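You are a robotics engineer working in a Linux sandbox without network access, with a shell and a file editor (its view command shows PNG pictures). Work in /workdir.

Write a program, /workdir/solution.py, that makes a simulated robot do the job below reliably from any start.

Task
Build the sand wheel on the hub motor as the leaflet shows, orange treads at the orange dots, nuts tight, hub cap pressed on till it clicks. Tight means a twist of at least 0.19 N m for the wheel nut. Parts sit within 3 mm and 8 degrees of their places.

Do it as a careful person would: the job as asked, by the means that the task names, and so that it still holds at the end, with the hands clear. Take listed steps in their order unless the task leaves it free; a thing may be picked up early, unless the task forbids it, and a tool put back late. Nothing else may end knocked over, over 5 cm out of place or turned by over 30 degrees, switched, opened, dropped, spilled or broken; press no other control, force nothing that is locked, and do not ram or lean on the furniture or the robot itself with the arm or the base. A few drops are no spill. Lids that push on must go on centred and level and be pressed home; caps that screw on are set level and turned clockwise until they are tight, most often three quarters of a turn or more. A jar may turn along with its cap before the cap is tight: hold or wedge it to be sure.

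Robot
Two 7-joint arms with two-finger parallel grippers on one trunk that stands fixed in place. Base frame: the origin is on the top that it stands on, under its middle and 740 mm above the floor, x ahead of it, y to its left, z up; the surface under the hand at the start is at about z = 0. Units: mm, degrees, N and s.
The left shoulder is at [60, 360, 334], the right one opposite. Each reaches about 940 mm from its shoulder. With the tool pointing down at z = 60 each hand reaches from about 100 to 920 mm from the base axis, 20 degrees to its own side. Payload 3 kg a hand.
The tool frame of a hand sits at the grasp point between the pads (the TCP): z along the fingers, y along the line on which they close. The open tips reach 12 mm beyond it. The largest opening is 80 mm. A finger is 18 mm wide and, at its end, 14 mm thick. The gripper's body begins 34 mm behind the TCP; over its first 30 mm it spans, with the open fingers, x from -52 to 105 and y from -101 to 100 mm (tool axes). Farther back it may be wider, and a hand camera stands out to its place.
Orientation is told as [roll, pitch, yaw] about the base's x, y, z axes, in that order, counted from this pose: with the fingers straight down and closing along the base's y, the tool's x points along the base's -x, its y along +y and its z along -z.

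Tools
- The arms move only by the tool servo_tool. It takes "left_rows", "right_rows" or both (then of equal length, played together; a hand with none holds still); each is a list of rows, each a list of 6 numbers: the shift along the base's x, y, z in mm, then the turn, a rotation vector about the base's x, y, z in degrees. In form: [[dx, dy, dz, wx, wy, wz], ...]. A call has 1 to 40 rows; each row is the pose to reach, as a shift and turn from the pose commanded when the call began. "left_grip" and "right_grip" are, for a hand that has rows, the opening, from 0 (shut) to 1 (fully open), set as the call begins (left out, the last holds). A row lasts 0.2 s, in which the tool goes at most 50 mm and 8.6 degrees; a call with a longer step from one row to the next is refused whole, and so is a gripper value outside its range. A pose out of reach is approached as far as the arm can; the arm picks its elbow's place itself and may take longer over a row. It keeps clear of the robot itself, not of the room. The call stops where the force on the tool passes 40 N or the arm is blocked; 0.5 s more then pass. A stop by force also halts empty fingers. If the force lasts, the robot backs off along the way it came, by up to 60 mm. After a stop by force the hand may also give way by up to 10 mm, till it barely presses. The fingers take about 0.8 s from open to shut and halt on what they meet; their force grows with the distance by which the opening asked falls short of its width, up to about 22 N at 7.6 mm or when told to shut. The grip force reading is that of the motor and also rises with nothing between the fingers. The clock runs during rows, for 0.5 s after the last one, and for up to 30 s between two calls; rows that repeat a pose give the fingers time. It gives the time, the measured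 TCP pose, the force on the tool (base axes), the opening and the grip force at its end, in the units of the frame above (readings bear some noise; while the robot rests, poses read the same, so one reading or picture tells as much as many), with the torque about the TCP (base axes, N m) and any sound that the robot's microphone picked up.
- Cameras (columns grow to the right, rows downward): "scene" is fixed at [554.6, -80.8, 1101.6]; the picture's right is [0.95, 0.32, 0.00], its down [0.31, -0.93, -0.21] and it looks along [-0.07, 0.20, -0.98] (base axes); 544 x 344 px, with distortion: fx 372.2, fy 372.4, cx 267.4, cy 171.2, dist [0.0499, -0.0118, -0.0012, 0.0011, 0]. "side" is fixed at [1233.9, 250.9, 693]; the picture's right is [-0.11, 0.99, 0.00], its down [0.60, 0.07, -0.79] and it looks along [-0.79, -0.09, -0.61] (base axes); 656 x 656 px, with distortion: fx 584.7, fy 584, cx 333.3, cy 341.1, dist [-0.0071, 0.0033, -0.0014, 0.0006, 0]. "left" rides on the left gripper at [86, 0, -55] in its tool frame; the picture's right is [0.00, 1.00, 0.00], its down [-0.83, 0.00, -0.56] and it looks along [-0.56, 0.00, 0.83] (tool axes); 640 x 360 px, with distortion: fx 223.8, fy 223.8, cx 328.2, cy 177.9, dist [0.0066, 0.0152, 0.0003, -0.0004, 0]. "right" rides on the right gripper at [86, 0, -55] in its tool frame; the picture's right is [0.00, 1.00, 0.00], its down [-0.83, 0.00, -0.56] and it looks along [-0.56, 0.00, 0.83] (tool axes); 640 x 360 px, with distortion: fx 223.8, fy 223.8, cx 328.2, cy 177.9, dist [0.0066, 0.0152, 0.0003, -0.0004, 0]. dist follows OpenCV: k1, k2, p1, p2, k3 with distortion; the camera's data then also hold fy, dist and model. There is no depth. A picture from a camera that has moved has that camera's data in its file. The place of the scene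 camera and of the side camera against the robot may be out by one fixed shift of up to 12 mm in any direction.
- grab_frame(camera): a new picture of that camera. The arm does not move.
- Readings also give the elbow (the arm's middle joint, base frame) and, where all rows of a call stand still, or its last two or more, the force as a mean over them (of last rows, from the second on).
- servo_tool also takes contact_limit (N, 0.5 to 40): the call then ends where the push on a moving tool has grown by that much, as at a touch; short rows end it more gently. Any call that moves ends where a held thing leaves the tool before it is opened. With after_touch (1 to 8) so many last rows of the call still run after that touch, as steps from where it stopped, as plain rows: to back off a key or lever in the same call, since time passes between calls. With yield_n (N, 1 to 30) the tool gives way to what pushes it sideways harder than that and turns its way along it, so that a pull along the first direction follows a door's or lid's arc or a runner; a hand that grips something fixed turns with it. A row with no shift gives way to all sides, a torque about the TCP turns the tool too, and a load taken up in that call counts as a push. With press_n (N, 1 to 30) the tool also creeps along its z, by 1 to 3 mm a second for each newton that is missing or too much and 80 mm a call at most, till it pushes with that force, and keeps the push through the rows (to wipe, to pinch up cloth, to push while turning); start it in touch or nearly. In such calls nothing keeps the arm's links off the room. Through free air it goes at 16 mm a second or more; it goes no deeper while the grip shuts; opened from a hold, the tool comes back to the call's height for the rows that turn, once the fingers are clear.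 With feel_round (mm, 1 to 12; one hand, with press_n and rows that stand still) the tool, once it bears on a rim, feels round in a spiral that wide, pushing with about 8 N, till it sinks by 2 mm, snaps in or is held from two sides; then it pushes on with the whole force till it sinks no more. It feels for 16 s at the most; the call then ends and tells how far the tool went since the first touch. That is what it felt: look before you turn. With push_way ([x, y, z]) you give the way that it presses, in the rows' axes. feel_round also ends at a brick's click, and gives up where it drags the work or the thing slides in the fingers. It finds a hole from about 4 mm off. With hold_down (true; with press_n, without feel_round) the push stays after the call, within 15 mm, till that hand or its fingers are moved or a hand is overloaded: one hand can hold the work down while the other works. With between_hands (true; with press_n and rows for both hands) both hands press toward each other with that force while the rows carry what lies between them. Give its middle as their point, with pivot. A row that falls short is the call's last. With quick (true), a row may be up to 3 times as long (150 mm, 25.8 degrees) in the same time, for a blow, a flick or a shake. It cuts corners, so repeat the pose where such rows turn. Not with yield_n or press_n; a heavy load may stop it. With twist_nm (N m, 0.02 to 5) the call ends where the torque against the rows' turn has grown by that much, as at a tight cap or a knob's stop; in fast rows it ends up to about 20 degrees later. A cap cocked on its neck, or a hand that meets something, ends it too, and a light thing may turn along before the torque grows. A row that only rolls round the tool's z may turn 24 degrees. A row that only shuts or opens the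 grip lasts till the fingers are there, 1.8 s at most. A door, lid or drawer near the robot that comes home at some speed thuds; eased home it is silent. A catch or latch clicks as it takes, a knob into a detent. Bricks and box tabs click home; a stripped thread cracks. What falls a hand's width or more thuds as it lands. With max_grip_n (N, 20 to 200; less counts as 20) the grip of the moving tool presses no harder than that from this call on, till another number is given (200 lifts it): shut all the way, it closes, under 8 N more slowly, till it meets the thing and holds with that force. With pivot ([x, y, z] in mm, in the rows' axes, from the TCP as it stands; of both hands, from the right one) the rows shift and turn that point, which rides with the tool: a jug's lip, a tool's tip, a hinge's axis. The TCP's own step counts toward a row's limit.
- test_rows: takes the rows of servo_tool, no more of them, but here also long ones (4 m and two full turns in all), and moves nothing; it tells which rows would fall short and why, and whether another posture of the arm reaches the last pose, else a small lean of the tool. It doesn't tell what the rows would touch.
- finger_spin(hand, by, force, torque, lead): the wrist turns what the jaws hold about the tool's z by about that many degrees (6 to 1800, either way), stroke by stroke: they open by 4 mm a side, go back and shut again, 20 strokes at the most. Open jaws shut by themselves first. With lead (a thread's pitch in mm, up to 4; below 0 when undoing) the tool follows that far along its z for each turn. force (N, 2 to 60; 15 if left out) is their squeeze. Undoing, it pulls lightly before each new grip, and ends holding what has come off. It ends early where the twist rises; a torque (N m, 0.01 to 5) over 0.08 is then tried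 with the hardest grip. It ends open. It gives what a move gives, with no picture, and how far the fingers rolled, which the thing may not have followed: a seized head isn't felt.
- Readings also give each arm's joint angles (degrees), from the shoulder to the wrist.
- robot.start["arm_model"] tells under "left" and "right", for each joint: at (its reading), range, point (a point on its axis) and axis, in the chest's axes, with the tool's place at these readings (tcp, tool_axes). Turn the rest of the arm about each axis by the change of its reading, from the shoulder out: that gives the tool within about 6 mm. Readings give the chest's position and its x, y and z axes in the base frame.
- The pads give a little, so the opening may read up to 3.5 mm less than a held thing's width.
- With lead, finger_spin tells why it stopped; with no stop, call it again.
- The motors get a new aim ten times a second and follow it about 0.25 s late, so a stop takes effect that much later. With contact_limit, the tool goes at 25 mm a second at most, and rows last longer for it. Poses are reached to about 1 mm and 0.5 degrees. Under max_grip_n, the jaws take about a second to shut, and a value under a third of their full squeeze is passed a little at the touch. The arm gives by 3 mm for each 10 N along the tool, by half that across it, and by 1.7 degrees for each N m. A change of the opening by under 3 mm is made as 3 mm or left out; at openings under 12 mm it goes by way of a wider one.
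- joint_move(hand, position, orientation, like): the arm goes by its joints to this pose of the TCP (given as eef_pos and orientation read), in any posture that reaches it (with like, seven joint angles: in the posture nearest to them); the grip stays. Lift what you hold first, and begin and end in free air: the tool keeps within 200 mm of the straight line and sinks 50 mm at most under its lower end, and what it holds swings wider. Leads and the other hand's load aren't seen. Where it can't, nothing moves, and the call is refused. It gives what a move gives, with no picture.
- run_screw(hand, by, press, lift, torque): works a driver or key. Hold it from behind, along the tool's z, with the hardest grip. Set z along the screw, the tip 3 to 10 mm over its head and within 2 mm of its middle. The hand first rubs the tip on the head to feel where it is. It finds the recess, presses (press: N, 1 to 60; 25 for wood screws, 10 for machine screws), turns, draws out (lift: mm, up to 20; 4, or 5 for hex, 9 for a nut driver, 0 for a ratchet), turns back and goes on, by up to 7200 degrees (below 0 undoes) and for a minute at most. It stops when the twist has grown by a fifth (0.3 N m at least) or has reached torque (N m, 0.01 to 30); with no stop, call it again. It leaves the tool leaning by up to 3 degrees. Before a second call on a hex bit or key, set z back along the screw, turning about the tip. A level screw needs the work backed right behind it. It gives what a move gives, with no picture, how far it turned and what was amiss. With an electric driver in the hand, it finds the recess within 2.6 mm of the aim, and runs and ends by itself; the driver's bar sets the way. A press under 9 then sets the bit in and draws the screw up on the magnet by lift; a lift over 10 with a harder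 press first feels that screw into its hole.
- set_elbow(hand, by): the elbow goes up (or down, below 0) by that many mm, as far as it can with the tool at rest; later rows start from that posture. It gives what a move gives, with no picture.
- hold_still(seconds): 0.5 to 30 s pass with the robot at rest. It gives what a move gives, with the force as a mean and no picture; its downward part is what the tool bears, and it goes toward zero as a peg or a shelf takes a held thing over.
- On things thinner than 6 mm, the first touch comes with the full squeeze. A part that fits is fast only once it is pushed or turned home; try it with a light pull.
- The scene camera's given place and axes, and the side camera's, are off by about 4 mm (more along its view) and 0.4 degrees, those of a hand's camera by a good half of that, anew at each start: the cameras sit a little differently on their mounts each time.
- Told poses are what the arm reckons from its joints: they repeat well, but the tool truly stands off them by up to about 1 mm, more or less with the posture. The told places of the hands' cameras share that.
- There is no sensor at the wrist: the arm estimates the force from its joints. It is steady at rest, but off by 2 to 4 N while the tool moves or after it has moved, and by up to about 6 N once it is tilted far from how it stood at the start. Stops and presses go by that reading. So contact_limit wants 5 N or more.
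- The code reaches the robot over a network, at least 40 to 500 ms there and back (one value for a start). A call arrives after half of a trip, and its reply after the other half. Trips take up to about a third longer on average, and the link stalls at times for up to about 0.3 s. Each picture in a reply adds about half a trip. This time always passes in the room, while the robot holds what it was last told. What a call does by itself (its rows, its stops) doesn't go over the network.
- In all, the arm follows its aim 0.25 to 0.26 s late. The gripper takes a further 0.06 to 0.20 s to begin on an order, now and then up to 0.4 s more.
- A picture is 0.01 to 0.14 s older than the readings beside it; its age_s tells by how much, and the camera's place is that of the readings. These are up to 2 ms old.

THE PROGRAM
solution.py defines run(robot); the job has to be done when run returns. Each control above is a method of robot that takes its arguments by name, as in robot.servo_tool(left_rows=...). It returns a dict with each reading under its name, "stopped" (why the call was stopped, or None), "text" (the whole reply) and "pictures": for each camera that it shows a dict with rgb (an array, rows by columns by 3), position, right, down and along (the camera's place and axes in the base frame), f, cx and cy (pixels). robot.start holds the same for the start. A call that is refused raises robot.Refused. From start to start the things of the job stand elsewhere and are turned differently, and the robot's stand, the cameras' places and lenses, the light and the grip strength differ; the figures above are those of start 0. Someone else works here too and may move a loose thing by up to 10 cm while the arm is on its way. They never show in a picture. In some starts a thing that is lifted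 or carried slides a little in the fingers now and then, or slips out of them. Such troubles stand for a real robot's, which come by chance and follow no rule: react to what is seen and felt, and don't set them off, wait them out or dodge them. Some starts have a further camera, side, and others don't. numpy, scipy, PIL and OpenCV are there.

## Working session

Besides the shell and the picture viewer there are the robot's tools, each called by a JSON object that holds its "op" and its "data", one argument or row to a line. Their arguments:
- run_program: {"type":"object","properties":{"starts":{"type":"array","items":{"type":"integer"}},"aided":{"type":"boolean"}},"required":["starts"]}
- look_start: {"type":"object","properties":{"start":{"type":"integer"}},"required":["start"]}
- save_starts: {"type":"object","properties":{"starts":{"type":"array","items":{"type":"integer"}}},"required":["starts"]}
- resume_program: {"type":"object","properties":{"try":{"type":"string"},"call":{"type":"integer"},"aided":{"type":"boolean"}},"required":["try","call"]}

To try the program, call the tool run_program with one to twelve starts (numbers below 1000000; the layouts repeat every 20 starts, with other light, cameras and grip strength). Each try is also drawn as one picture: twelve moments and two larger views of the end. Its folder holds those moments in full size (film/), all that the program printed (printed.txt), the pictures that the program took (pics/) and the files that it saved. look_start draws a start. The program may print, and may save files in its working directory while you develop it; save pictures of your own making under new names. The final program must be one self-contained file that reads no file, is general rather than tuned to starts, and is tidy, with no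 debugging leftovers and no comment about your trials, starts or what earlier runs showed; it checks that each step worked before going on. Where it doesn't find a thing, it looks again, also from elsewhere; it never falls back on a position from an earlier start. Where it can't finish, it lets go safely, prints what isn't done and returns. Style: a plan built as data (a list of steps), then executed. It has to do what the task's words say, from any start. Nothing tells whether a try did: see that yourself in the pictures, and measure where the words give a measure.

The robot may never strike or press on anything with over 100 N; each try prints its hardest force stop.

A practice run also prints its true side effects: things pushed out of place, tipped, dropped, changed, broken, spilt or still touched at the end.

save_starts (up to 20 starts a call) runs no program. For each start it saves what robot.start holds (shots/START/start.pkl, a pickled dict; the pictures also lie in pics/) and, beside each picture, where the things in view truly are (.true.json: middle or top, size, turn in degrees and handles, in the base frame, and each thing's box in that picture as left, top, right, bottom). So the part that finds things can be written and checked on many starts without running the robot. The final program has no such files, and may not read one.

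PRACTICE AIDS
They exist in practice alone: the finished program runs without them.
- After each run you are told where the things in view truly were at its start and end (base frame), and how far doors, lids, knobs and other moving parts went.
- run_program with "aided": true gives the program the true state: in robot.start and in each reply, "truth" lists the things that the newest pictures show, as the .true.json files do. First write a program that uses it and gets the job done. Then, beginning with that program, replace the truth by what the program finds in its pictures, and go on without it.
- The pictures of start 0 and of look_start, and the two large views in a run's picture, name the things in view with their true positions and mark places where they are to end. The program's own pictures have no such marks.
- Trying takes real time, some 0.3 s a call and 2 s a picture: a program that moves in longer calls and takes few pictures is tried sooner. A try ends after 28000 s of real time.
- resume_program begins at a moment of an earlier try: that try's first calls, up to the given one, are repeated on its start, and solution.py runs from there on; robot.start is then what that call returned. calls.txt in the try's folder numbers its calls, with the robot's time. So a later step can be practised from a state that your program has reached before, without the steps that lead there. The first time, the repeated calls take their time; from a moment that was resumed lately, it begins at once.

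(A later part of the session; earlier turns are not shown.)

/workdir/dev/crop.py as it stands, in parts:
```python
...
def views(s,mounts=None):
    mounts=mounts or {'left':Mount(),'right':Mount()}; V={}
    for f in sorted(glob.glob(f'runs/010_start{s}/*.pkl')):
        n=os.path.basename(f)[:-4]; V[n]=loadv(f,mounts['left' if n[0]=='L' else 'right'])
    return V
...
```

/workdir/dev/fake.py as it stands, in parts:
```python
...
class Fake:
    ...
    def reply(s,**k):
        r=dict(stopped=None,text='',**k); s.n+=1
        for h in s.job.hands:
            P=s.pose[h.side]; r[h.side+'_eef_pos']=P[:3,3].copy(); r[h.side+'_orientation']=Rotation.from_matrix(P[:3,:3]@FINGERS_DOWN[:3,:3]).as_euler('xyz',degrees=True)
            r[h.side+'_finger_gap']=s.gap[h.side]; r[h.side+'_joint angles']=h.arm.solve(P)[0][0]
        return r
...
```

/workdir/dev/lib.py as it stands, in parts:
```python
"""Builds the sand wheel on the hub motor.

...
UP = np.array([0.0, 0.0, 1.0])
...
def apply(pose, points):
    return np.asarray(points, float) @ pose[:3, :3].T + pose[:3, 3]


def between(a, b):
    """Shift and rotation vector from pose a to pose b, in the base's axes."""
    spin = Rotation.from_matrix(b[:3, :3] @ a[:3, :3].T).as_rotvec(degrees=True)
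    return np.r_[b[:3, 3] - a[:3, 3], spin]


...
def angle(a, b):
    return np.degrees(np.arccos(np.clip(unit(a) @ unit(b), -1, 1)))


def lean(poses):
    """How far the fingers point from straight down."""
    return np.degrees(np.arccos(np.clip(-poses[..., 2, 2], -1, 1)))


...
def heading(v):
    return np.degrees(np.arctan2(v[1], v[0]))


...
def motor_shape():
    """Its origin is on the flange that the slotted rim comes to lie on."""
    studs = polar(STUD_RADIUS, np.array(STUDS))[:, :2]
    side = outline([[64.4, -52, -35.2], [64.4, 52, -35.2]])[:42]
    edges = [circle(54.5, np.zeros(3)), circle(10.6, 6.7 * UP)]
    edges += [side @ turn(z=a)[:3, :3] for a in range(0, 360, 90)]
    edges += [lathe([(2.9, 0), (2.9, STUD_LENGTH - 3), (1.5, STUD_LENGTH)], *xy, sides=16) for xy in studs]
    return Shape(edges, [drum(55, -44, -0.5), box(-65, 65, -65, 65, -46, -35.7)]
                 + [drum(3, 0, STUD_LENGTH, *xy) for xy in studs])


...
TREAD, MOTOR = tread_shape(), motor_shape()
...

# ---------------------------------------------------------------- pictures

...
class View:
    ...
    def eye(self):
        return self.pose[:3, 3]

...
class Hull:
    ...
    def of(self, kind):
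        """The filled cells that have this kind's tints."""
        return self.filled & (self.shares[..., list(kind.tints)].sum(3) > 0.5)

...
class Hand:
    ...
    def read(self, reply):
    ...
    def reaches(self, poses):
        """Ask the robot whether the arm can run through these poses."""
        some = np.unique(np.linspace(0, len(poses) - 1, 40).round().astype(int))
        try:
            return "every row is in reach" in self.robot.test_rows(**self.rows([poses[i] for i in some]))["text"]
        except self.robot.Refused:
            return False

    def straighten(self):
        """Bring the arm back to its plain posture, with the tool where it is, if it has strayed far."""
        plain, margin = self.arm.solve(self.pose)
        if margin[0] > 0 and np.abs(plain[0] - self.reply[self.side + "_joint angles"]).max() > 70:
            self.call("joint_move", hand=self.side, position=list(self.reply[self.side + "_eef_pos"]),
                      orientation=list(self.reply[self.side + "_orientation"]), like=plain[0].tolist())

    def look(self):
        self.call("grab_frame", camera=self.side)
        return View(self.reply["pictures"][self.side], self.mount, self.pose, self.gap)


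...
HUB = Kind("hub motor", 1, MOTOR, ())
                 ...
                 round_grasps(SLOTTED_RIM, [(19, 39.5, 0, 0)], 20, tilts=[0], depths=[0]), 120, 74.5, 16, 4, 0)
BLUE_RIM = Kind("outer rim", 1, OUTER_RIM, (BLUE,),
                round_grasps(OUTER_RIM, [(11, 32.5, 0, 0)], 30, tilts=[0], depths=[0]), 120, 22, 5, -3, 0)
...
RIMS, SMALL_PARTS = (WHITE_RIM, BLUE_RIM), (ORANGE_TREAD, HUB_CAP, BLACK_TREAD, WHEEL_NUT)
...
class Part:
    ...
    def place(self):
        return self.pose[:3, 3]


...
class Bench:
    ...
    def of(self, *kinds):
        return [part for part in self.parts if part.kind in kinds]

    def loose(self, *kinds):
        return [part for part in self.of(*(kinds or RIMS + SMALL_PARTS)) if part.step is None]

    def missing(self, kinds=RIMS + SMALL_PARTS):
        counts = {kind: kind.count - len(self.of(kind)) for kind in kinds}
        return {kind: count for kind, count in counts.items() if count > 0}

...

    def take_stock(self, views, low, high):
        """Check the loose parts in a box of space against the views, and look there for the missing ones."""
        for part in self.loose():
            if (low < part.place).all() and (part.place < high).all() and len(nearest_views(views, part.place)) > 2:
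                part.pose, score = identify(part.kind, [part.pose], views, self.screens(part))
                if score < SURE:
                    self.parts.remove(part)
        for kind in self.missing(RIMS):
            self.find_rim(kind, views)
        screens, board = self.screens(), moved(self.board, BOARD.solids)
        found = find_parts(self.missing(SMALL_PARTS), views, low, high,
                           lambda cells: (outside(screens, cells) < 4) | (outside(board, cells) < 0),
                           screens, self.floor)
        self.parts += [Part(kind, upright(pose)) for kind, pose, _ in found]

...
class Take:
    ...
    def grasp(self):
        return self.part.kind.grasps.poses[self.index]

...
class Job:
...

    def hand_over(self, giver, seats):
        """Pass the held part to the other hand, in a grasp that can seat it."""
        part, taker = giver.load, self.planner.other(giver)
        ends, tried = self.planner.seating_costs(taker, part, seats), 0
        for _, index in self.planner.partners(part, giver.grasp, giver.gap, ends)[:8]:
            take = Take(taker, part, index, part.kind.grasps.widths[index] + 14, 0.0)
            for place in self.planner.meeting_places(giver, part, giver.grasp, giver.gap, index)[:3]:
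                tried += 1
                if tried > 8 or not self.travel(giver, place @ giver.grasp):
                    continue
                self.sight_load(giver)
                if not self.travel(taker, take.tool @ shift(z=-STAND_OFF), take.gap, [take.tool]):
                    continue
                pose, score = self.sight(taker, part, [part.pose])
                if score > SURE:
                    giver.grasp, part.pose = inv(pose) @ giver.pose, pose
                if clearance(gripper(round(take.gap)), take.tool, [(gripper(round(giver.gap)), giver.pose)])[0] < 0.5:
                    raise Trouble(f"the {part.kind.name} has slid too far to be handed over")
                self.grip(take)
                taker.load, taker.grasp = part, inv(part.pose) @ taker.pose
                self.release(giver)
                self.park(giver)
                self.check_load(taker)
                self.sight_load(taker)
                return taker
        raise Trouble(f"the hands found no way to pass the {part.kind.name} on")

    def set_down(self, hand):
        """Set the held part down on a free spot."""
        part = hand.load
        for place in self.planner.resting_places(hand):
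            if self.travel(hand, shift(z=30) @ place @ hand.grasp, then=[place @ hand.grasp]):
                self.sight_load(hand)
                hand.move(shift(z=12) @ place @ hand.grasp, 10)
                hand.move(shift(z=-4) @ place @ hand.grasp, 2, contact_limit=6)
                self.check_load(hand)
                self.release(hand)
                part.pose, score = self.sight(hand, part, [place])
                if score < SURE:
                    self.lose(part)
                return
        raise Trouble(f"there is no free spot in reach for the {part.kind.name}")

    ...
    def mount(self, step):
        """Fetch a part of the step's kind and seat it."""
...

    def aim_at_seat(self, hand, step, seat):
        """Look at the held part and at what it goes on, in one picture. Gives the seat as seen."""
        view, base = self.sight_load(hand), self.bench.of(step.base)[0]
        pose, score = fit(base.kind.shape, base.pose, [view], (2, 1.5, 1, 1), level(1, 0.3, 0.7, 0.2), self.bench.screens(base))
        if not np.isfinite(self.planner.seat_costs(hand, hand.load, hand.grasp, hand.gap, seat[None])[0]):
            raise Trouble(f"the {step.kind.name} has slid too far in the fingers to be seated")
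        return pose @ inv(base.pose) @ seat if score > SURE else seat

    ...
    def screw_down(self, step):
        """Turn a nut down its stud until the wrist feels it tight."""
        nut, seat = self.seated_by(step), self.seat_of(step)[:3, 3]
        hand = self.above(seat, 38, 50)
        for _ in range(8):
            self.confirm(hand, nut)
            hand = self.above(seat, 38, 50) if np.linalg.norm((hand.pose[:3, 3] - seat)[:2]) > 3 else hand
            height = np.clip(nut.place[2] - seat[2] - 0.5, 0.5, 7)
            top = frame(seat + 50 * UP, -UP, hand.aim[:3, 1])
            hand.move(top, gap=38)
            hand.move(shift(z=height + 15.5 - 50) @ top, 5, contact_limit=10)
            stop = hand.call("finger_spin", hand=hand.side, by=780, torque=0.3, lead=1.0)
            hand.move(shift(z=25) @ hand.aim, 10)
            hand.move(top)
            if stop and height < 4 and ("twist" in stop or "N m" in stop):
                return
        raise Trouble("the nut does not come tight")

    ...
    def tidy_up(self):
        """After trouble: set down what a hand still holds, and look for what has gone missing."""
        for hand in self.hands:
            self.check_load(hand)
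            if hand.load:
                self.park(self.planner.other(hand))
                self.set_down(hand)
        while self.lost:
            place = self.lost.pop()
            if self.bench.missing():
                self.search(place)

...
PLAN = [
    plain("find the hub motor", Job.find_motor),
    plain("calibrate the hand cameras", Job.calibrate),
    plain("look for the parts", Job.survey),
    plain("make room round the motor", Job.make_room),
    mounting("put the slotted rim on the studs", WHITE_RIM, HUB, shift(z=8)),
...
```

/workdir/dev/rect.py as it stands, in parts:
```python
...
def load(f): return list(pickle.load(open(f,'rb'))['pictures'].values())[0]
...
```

```bash
cd /workdir; df -h /workdir | tail -1; cat > dev/log.py <<'E'


# ======== dev appendix
import pickle, time, os, sys, builtins, traceback
try:
    import threadpoolctl; threadpoolctl.threadpool_limits(1)
except Exception: pass
cv2.setNumThreads(1)
np.set_printoptions(precision=1,suppress=True,linewidth=200)
CFG=dict(stop=None,troubles=99,resume=None,skip=())
KINDS={k.name:k for k in (HUB,)+RIMS+SMALL_PARTS}
class Link:
    def __init__(s,robot): s.r=robot; s.start=robot.start; s.n=0; s.t=0; s.Refused=robot.Refused; s.truth={}; s.last=None
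    def __getattr__(s,k):
        def f(**a):
            try: r=getattr(s.r,k)(**a)
            except s.r.Refused as e: log('   REFUSED',k,str(e)[:200]); raise
            finally: s.n+=1
            s.t=r.get('t',s.t)
            if r.get('truth') is not None and k=='grab_frame': s.last=r['truth']
            if k=='test_rows':
                if 'every row' not in r['text']: log('   test',list(a)[0][:5],r['text'][:190].replace('\n',' '))
            elif r.get('stopped') and 'as much as was asked' not in r['stopped']: log('   STOP',k,r['stopped'][:200])
            if r.get('heard'): log('   HEARD',r['heard'])
            if k in('finger_spin','joint_move'): log('  ',k,r.get('fingers rolled'),r.get('stopped'))
            return r
        return f
LINK=None; META={}; FITS=[]
def log(*a):
    with open('log.txt','a') as f: builtins.print(f'{LINK.n:4d} {LINK.t:5.0f}',*a,file=f)
class Halt(Exception): pass
def terr(kind,pose):
    if not LINK.last: return ''
    c=apply(pose,[3.6,0,-3.85] if kind.shape is TREAD else [0,0,{'slotted rim':6,'outer rim':1.5,'hub motor':14}.get(kind.name,0)])
    T=[t for t in LINK.last if t['name']==kind.name]
    if not T: return 'truth none'
    t=min(T,key=lambda t:np.linalg.norm(c-t['centre'])); return f"terr {c-t['centre']} tilt {angle(pose[:3,2],UP):.0f}/{t['tilt']}"
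def wrap_(cls,name,f):
    old=getattr(cls,name); setattr(cls,name,lambda s,*a,**k:f(old,s,*a,**k))
def _look(old,s):
    v=old(s); v.n=LINK.n; p=s.reply['pictures'][s.side]
    META[v.n]=dict(pic={k:p[k] for k in p if k!='rgb'},side=s.side,tool=s.pose,gap=s.gap,error=s.mount.error,offset=s.mount.offset,truth=LINK.last); return v
wrap_(Hand,'look',_look)
def _sight(old,s,hand,part,guesses,view=None):
    pose,score=old(s,hand,part,guesses,view); FITS.append((LINK.n,part.kind.name,part.pose,pose,score))
    log(f"   see {hand.side[0]}{'H' if hand.load else ' '} {part.kind.name} {score:.2f} n{len(guesses)} d{between(part.pose,pose)} {terr(part.kind,pose)}"); return pose,score
wrap_(Job,'sight',_sight)
def _grip(old,s,t):
    log(f'   grip {t.hand.side[0]} {t.part.kind.name} at {t.part.place.round()} w{t.width:.0f} lean {lean(t.tool):.0f} gap+{t.gap-t.width:.0f} cost {t.cost:.1f} spot {t.grasp[:3,3]} along {t.grasp[:3,2]}')
    old(s,t); log(f"   got {t.hand.gap} off {between(t.tool,t.hand.pose)[:3]} F{t.hand.force} j{np.round(t.hand.reply[t.hand.side+'_joint angles']).astype(int)}")
wrap_(Job,'grip',_grip)
def _aim(old,s,hand,step,seat):
    r=old(s,hand,step,seat); s._seat=r; log('   anchor',between(seat,r)); return r
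wrap_(Job,'aim_at_seat',_aim)
def _rel(old,s,hand):
    if getattr(s,'_seat',None) is not None and hand.load: log('   let go at',between(s._seat,hand.load.pose),'F',hand.force)
    s._seat=None; old(s,hand)
wrap_(Job,'release',_rel)
for _n in('hand_over','set_down','search','survey'):
    wrap_(Job,_n,lambda old,s,*a,_n=_n,**k:(log('  ',_n.upper()),old(s,*a,**k))[1])
def _stock(old,s,views,low,high):
    t=time.process_time(); old(s,views,low,high); last=LINK.last
    LINK.last=[x for v in views for x in (META[v.n]['truth'] or [])]
    log(f'   stock {len(views)} views {[v.n for v in views]} {time.process_time()-t:.0f}s missing',{k.name:n for k,n in s.missing().items()})
    FITS.extend((-views[-1].n,p.kind.name,p.pose,p.pose,0) for p in s.parts)
    for p in s.loose():
        if (low<p.place).all() and (p.place<high).all(): log('     ',p.kind.name,p.place.round(),terr(p.kind,p.pose))
    LINK.last=last
wrap_(Bench,'take_stock',_stock)
_run=run
def run(robot):
    global LINK,print,Job
    LINK=Link(robot); job=[]; troubles=[]; J=Job; t0=time.time()
    ck=pickle.load(open(CFG['resume'],'rb')) if CFG['resume'] else None
    if ck: LINK.start={**ck['start'],**robot.start}; LINK.n=ck['n']
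    init=J.__init__
    def init2(s,r):
        init(s,r); job.append(s)
        if ck:
            s.bench.board=ck['board']; s.bench.parts=[Part(KINDS[k],p,PLAN[i] if isinstance(i,int) else i) for k,p,i in ck['parts']]
            s.done={PLAN[i] for i in ck['done']}; s.lost=ck['lost']
            for h,m,(ld,g) in zip(s.hands,ck['mounts'],ck['loads']):
                h.mount.__dict__.update(m)
                if ld is not None: h.load,h.grasp=s.bench.parts[ld],g
                h.read(LINK.start); h.aim=h.pose
        s.done|={st for st in PLAN if any(w in st.words for w in CFG['skip'])}
    J.__init__=init2
    def pr(*a):
        text=' '.join(map(str,a)); s=job[0]; log(text,f'[cpu {time.process_time():.0f} real {time.time()-t0:.0f}]')
        if 'trouble' in text:
            troubles.append(text)
            if len(troubles)>=CFG['troubles']: raise Halt
        if any(text==st.words for st in PLAN):
            os.makedirs('ck',exist_ok=True)
            if text.startswith('look for'): log('   mounts',*[between(np.eye(4),h.mount.error).round(2).tolist() for h in s.hands],s.hands[0].mount.offset,terr(HUB,s.bench.of(HUB)[0].pose),heading(s.bench.board[:3,0]).round(2))
            CK[LINK.n]=pickle.dumps(dict(n=LINK.n,start={k:v for k,v in LINK.start.items() if k not in('pictures','truth')},board=s.bench.board,parts=[(p.kind.name,p.pose,PLAN.index(p.step) if p.step in PLAN else p.step) for p in s.bench.parts],done=[PLAN.index(x) for x in s.done],lost=s.lost,mounts=[h.mount.__dict__ for h in s.hands],loads=[(s.bench.parts.index(h.load) if h.load else None,h.grasp) for h in s.hands]))
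            if CFG['stop'] and CFG['stop'] in text: raise Halt
    CK={}; print=pr
    try: _run(LINK)
    except Halt: pass
    except Exception: log(traceback.format_exc()); builtins.print('CRASH',traceback.format_exc()[-300:])
    pickle.dump(dict(meta=META,fits=FITS,ck=CK),open('dbg.pkl','wb'))
    import resource
    builtins.print(f'done {len(job[0].done)}/{len(PLAN)} troubles {len(troubles)} cpu {time.process_time():.0f} real {time.time()-t0:.0f} MB {resource.getrusage(0).ru_maxrss//1000}')
E
sed -i "/os.makedirs('ck'/d" dev/log.py
cat > dev/mk.sh <<'E'
#!/bin/bash
# mk.sh "stop='..',troubles=3" : dev build
cd /workdir; echo "CFG.update($1)" > /tmp/cfg.py; echo "import os; os.environ['OPENBLAS_NUM_THREADS']=os.environ['OMP_NUM_THREADS']='1'" > /tmp/head.py
cat src/[a-z]_*.py > dev/lib.py; cat /tmp/head.py dev/lib.py dev/log.py /tmp/cfg.py > solution.py; python3 -m py_compile solution.py
E
bash dev/mk.sh "stop='black tread in slot 2',troubles=3"
```

```text
/dev/vda        252G  2.0G   80G   3% /
```

{"op": "run_program", "data": {
  "starts": [1,3,16],
  "aided": true
}}

```text
start 1: the program ran to its end; ended at 6 s after 5 calls; force stops 0; side effects: none; picture: runs/019_start1/film.png
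truly, at the start (base frame, mm): slotted rim middle [699.0, -35.0, 25.0], turned -81.0 degrees; orange tread middle [687.0, 89.0, 41.0], turned 90.0 degrees; black tread middle [770.0, 89.0, 41.0], turned 90.0 degrees; black tread middle [604.0, 89.0, 41.0], turned 90.0 degrees; orange tread middle [570.0, 239.0, 14.0], turned -14.0 degrees; black tread middle [776.0, 241.0, 14.0], turned -99.0 degrees; black tread middle [721.0, 206.0, 18.0], turned -114.0 degrees; orange tread middle [213.0, 89.0, 41.0], turned 90.0 degrees; black tread middle [296.0, 89.0, 41.0], turned 90.0 degrees; black tread middle [130.0, 89.0, 41.0], turned 90.0 degrees; outer rim middle [188.0, -38.0, 23.0], turned 165.0 degrees; wheel nut middle [278.0, 203.0, 12.0], turned 50.0 degrees; wheel nut middle [230.0, 130.0, 23.0], turned -92.0 degrees; wheel nut middle [208.0, 221.0, 12.0], turned 131.0 degrees; hub cap middle [53.0, 194.0, 12.0], turned -111.0 degrees; wheel leaflet middle [412.0, -258.0, 133.0], turned -175.0 degrees
truly, at the end (base frame, mm): slotted rim middle [699.0, -35.0, 25.0], turned -81.0 degrees; orange tread middle [687.0, 89.0, 41.0], turned 90.0 degrees; black tread middle [770.0, 89.0, 41.0], turned 90.0 degrees; black tread middle [604.0, 89.0, 41.0], turned 90.0 degrees; orange tread middle [570.0, 239.0, 14.0], turned -14.0 degrees; black tread middle [776.0, 241.0, 14.0], turned -99.0 degrees; black tread middle [721.0, 206.0, 18.0], turned -114.0 degrees; orange tread middle [213.0, 89.0, 41.0], turned 90.0 degrees; black tread middle [296.0, 89.0, 41.0], turned 90.0 degrees; black tread middle [130.0, 89.0, 41.0], turned 90.0 degrees; outer rim middle [188.0, -38.0, 23.0], turned 165.0 degrees; wheel nut middle [278.0, 203.0, 12.0], turned 50.0 degrees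; wheel nut middle [230.0, 130.0, 23.0], turned -92.0 degrees; wheel nut middle [208.0, 221.0, 12.0], turned 131.0 degrees; hub cap middle [53.0, 194.0, 12.0], turned -111.0 degrees; hub motor middle [450.0, 10.0, 71.0], turned 180.0 degrees
CRASH  call
    self.read(getattr(self.robot, tool)(**arguments))
    ~~~~~~~~~^^^^^^^^^^^^^^^^^^^^^^^^^^^^^^^^^^^^^^^^
  File "solution.py", line 793, in read
    self.pose = shift(*(reply[side + "_eef_pos"] + self.mount.offset))
                        ~~~~~^^^^^^^^^^^^^^^^^^^
KeyError: 'right_eef_pos'

done 0/28 troubles 0 cpu 2 real 5 MB 117

start 3: the program ran to its end; ended at 6 s after 5 calls; force stops 0; side effects: none; picture: runs/019_start3/film.png
truly, at the start (base frame, mm): slotted rim middle [712.0, -38.0, 25.0], turned -160.0 degrees; orange tread middle [687.0, 89.0, 41.0], turned 90.0 degrees; black tread middle [770.0, 89.0, 41.0], turned 90.0 degrees; black tread middle [556.0, 39.0, 40.0], turned -177.0 degrees; orange tread middle [599.0, 212.0, 29.0], turned 114.0 degrees; black tread middle [866.0, 189.0, 15.0], turned 99.0 degrees; black tread middle [655.0, 225.0, 14.0], turned -124.0 degrees; orange tread middle [213.0, 89.0, 41.0], turned 90.0 degrees; black tread middle [322.0, 43.0, 40.0], turned 19.0 degrees; black tread middle [130.0, 89.0, 41.0], turned 90.0 degrees; outer rim middle [188.0, -38.0, 23.0], turned 165.0 degrees; wheel nut middle [302.0, 181.0, 23.0], turned -135.0 degrees; wheel nut middle [277.0, 128.0, 23.0], turned 157.0 degrees; wheel nut middle [218.0, 252.0, 12.0], turned 61.0 degrees; hub cap middle [138.0, 247.0, 12.0], turned -103.0 degrees; hub motor middle [450.0, 10.0, 71.0], turned 180.0 degrees
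truly, at the end (base frame, mm): slotted rim middle [712.0, -38.0, 25.0], turned -160.0 degrees; orange tread middle [687.0, 89.0, 41.0], turned 90.0 degrees; black tread middle [770.0, 89.0, 41.0], turned 90.0 degrees; black tread middle [556.0, 39.0, 40.0], turned -177.0 degrees; orange tread middle [599.0, 212.0, 29.0], turned 114.0 degrees; black tread middle [866.0, 189.0, 15.0], turned 99.0 degrees; black tread middle [655.0, 225.0, 14.0], turned -124.0 degrees; orange tread middle [213.0, 89.0, 41.0], turned 90.0 degrees; black tread middle [322.0, 43.0, 40.0], turned 19.0 degrees; black tread middle [130.0, 89.0, 41.0], turned 90.0 degrees; outer rim middle [188.0, -38.0, 23.0], turned 165.0 degrees; wheel nut middle [302.0, 181.0, 23.0], turned -135.0 degrees; wheel nut middle [277.0, 128.0, 23.0], turned 157.0 degrees; wheel nut middle [218.0, 252.0, 12.0], turned 61.0 degrees; hub cap middle [138.0, 247.0, 12.0], turned -103.0 degrees; hub motor middle [450.0, 10.0, 71.0], turned 180.0 degrees
CRASH  call
    self.read(getattr(self.robot, tool)(**arguments))
    ~~~~~~~~~^^^^^^^^^^^^^^^^^^^^^^^^^^^^^^^^^^^^^^^^
  File "solution.py", line 793, in read
    self.pose = shift(*(reply[side + "_eef_pos"] + self.mount.offset))
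                        ~~~~~^^^^^^^^^^^^^^^^^^^
KeyError: 'right_eef_pos'

done 0/28 troubles 0 cpu 2 real 5 MB 116

start 16: the program ran to its end; ended at 7 s after 5 calls; force stops 0; side effects: none; picture: runs/019_start16/film.png
truly, at the start (base frame, mm): slotted rim middle [762.0, -38.0, 25.0], turned -160.0 degrees; orange tread middle [740.0, 131.0, 34.0], turned -92.0 degrees; black tread middle [820.0, 89.0, 41.0], turned 90.0 degrees; black tread middle [654.0, 89.0, 41.0], turned 90.0 degrees; orange tread middle [680.0, 254.0, 14.0], turned -150.0 degrees; black tread middle [800.0, 248.0, 14.0], turned -100.0 degrees; black tread middle [738.0, 189.0, 23.0], turned -133.0 degrees; orange tread middle [263.0, 89.0, 41.0], turned 90.0 degrees; black tread middle [346.0, 89.0, 41.0], turned 90.0 degrees; black tread middle [180.0, 89.0, 41.0], turned 90.0 degrees; outer rim middle [238.0, -38.0, 23.0], turned 165.0 degrees; wheel nut middle [349.0, 163.0, 23.0], turned 172.0 degrees; wheel nut middle [318.0, 238.0, 12.0], turned 11.0 degrees; wheel nut middle [270.0, 223.0, 12.0], turned -65.0 degrees; hub cap middle [169.0, 212.0, 12.0], turned -172.0 degrees; wheel leaflet middle [501.0, -264.0, 133.0], turned 177.0 degrees
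truly, at the end (base frame, mm): slotted rim middle [762.0, -38.0, 25.0], turned -160.0 degrees; orange tread middle [740.0, 131.0, 34.0], turned -92.0 degrees; black tread middle [820.0, 89.0, 41.0], turned 90.0 degrees; black tread middle [654.0, 89.0, 41.0], turned 90.0 degrees; orange tread middle [680.0, 254.0, 14.0], turned -150.0 degrees; black tread middle [800.0, 248.0, 14.0], turned -100.0 degrees; black tread middle [738.0, 189.0, 23.0], turned -133.0 degrees; orange tread middle [263.0, 89.0, 41.0], turned 90.0 degrees; black tread middle [346.0, 89.0, 41.0], turned 90.0 degrees; black tread middle [180.0, 89.0, 41.0], turned 90.0 degrees; outer rim middle [238.0, -38.0, 23.0], turned 165.0 degrees; wheel nut middle [349.0, 163.0, 23.0], turned 172.0 degrees; wheel nut middle [318.0, 238.0, 12.0], turned 11.0 degrees; wheel nut middle [270.0, 223.0, 12.0], turned -65.0 degrees; hub cap middle [169.0, 212.0, 12.0], turned -172.0 degrees; hub motor middle [500.0, 10.0, 71.0], turned 180.0 degrees
CRASH  call
    self.read(getattr(self.robot, tool)(**arguments))
    ~~~~~~~~~^^^^^^^^^^^^^^^^^^^^^^^^^^^^^^^^^^^^^^^^
  File "solution.py", line 793, in read
    self.pose = shift(*(reply[side + "_eef_pos"] + self.mount.offset))
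                        ~~~~~^^^^^^^^^^^^^^^^^^^
KeyError: 'right_eef_pos'

done 0/28 troubles 0 cpu 2 real 6 MB 116
```

```bash
cd /workdir && ls && wc -l src/*.py dev/*.py
```

```text
__pycache__
dev
pics
runs
shots
solution.py
src
start0
view
   107 src/a_geom.py
   250 src/b_shapes.py
   128 src/c_view.py
   216 src/d_find.py
   168 src/e_arm.py
   186 src/f_bench.py
   206 src/g_plan.py
   443 src/h_job.py
    76 src/z_run.py
    40 dev/base.py
    12 dev/crop.py
     8 dev/d2.py
    12 dev/d3.py
    19 dev/dbg.py
    15 dev/devtools.py
    12 dev/f1.py
    32 dev/f2.py
    11 dev/f3.py
    11 dev/f4.py
    12 dev/f5.py
    64 dev/fake.py
  1780 dev/lib.py
   103 dev/log.py
    24 dev/m1.py
    41 dev/m2.py
    29 dev/m3.py
    54 dev/meas.py
    24 dev/mklay.py
    16 dev/mont.py
    21 dev/ov.py
    13 dev/rect.py
    28 dev/t1.py
    29 dev/t2.py
    19 dev/t3.py
    38 dev/t4.py
    27 dev/t5.py
    32 dev/t6.py
    20 dev/t7.py
    27 dev/t8.py
    49 dev/t9.py
  4402 total
```

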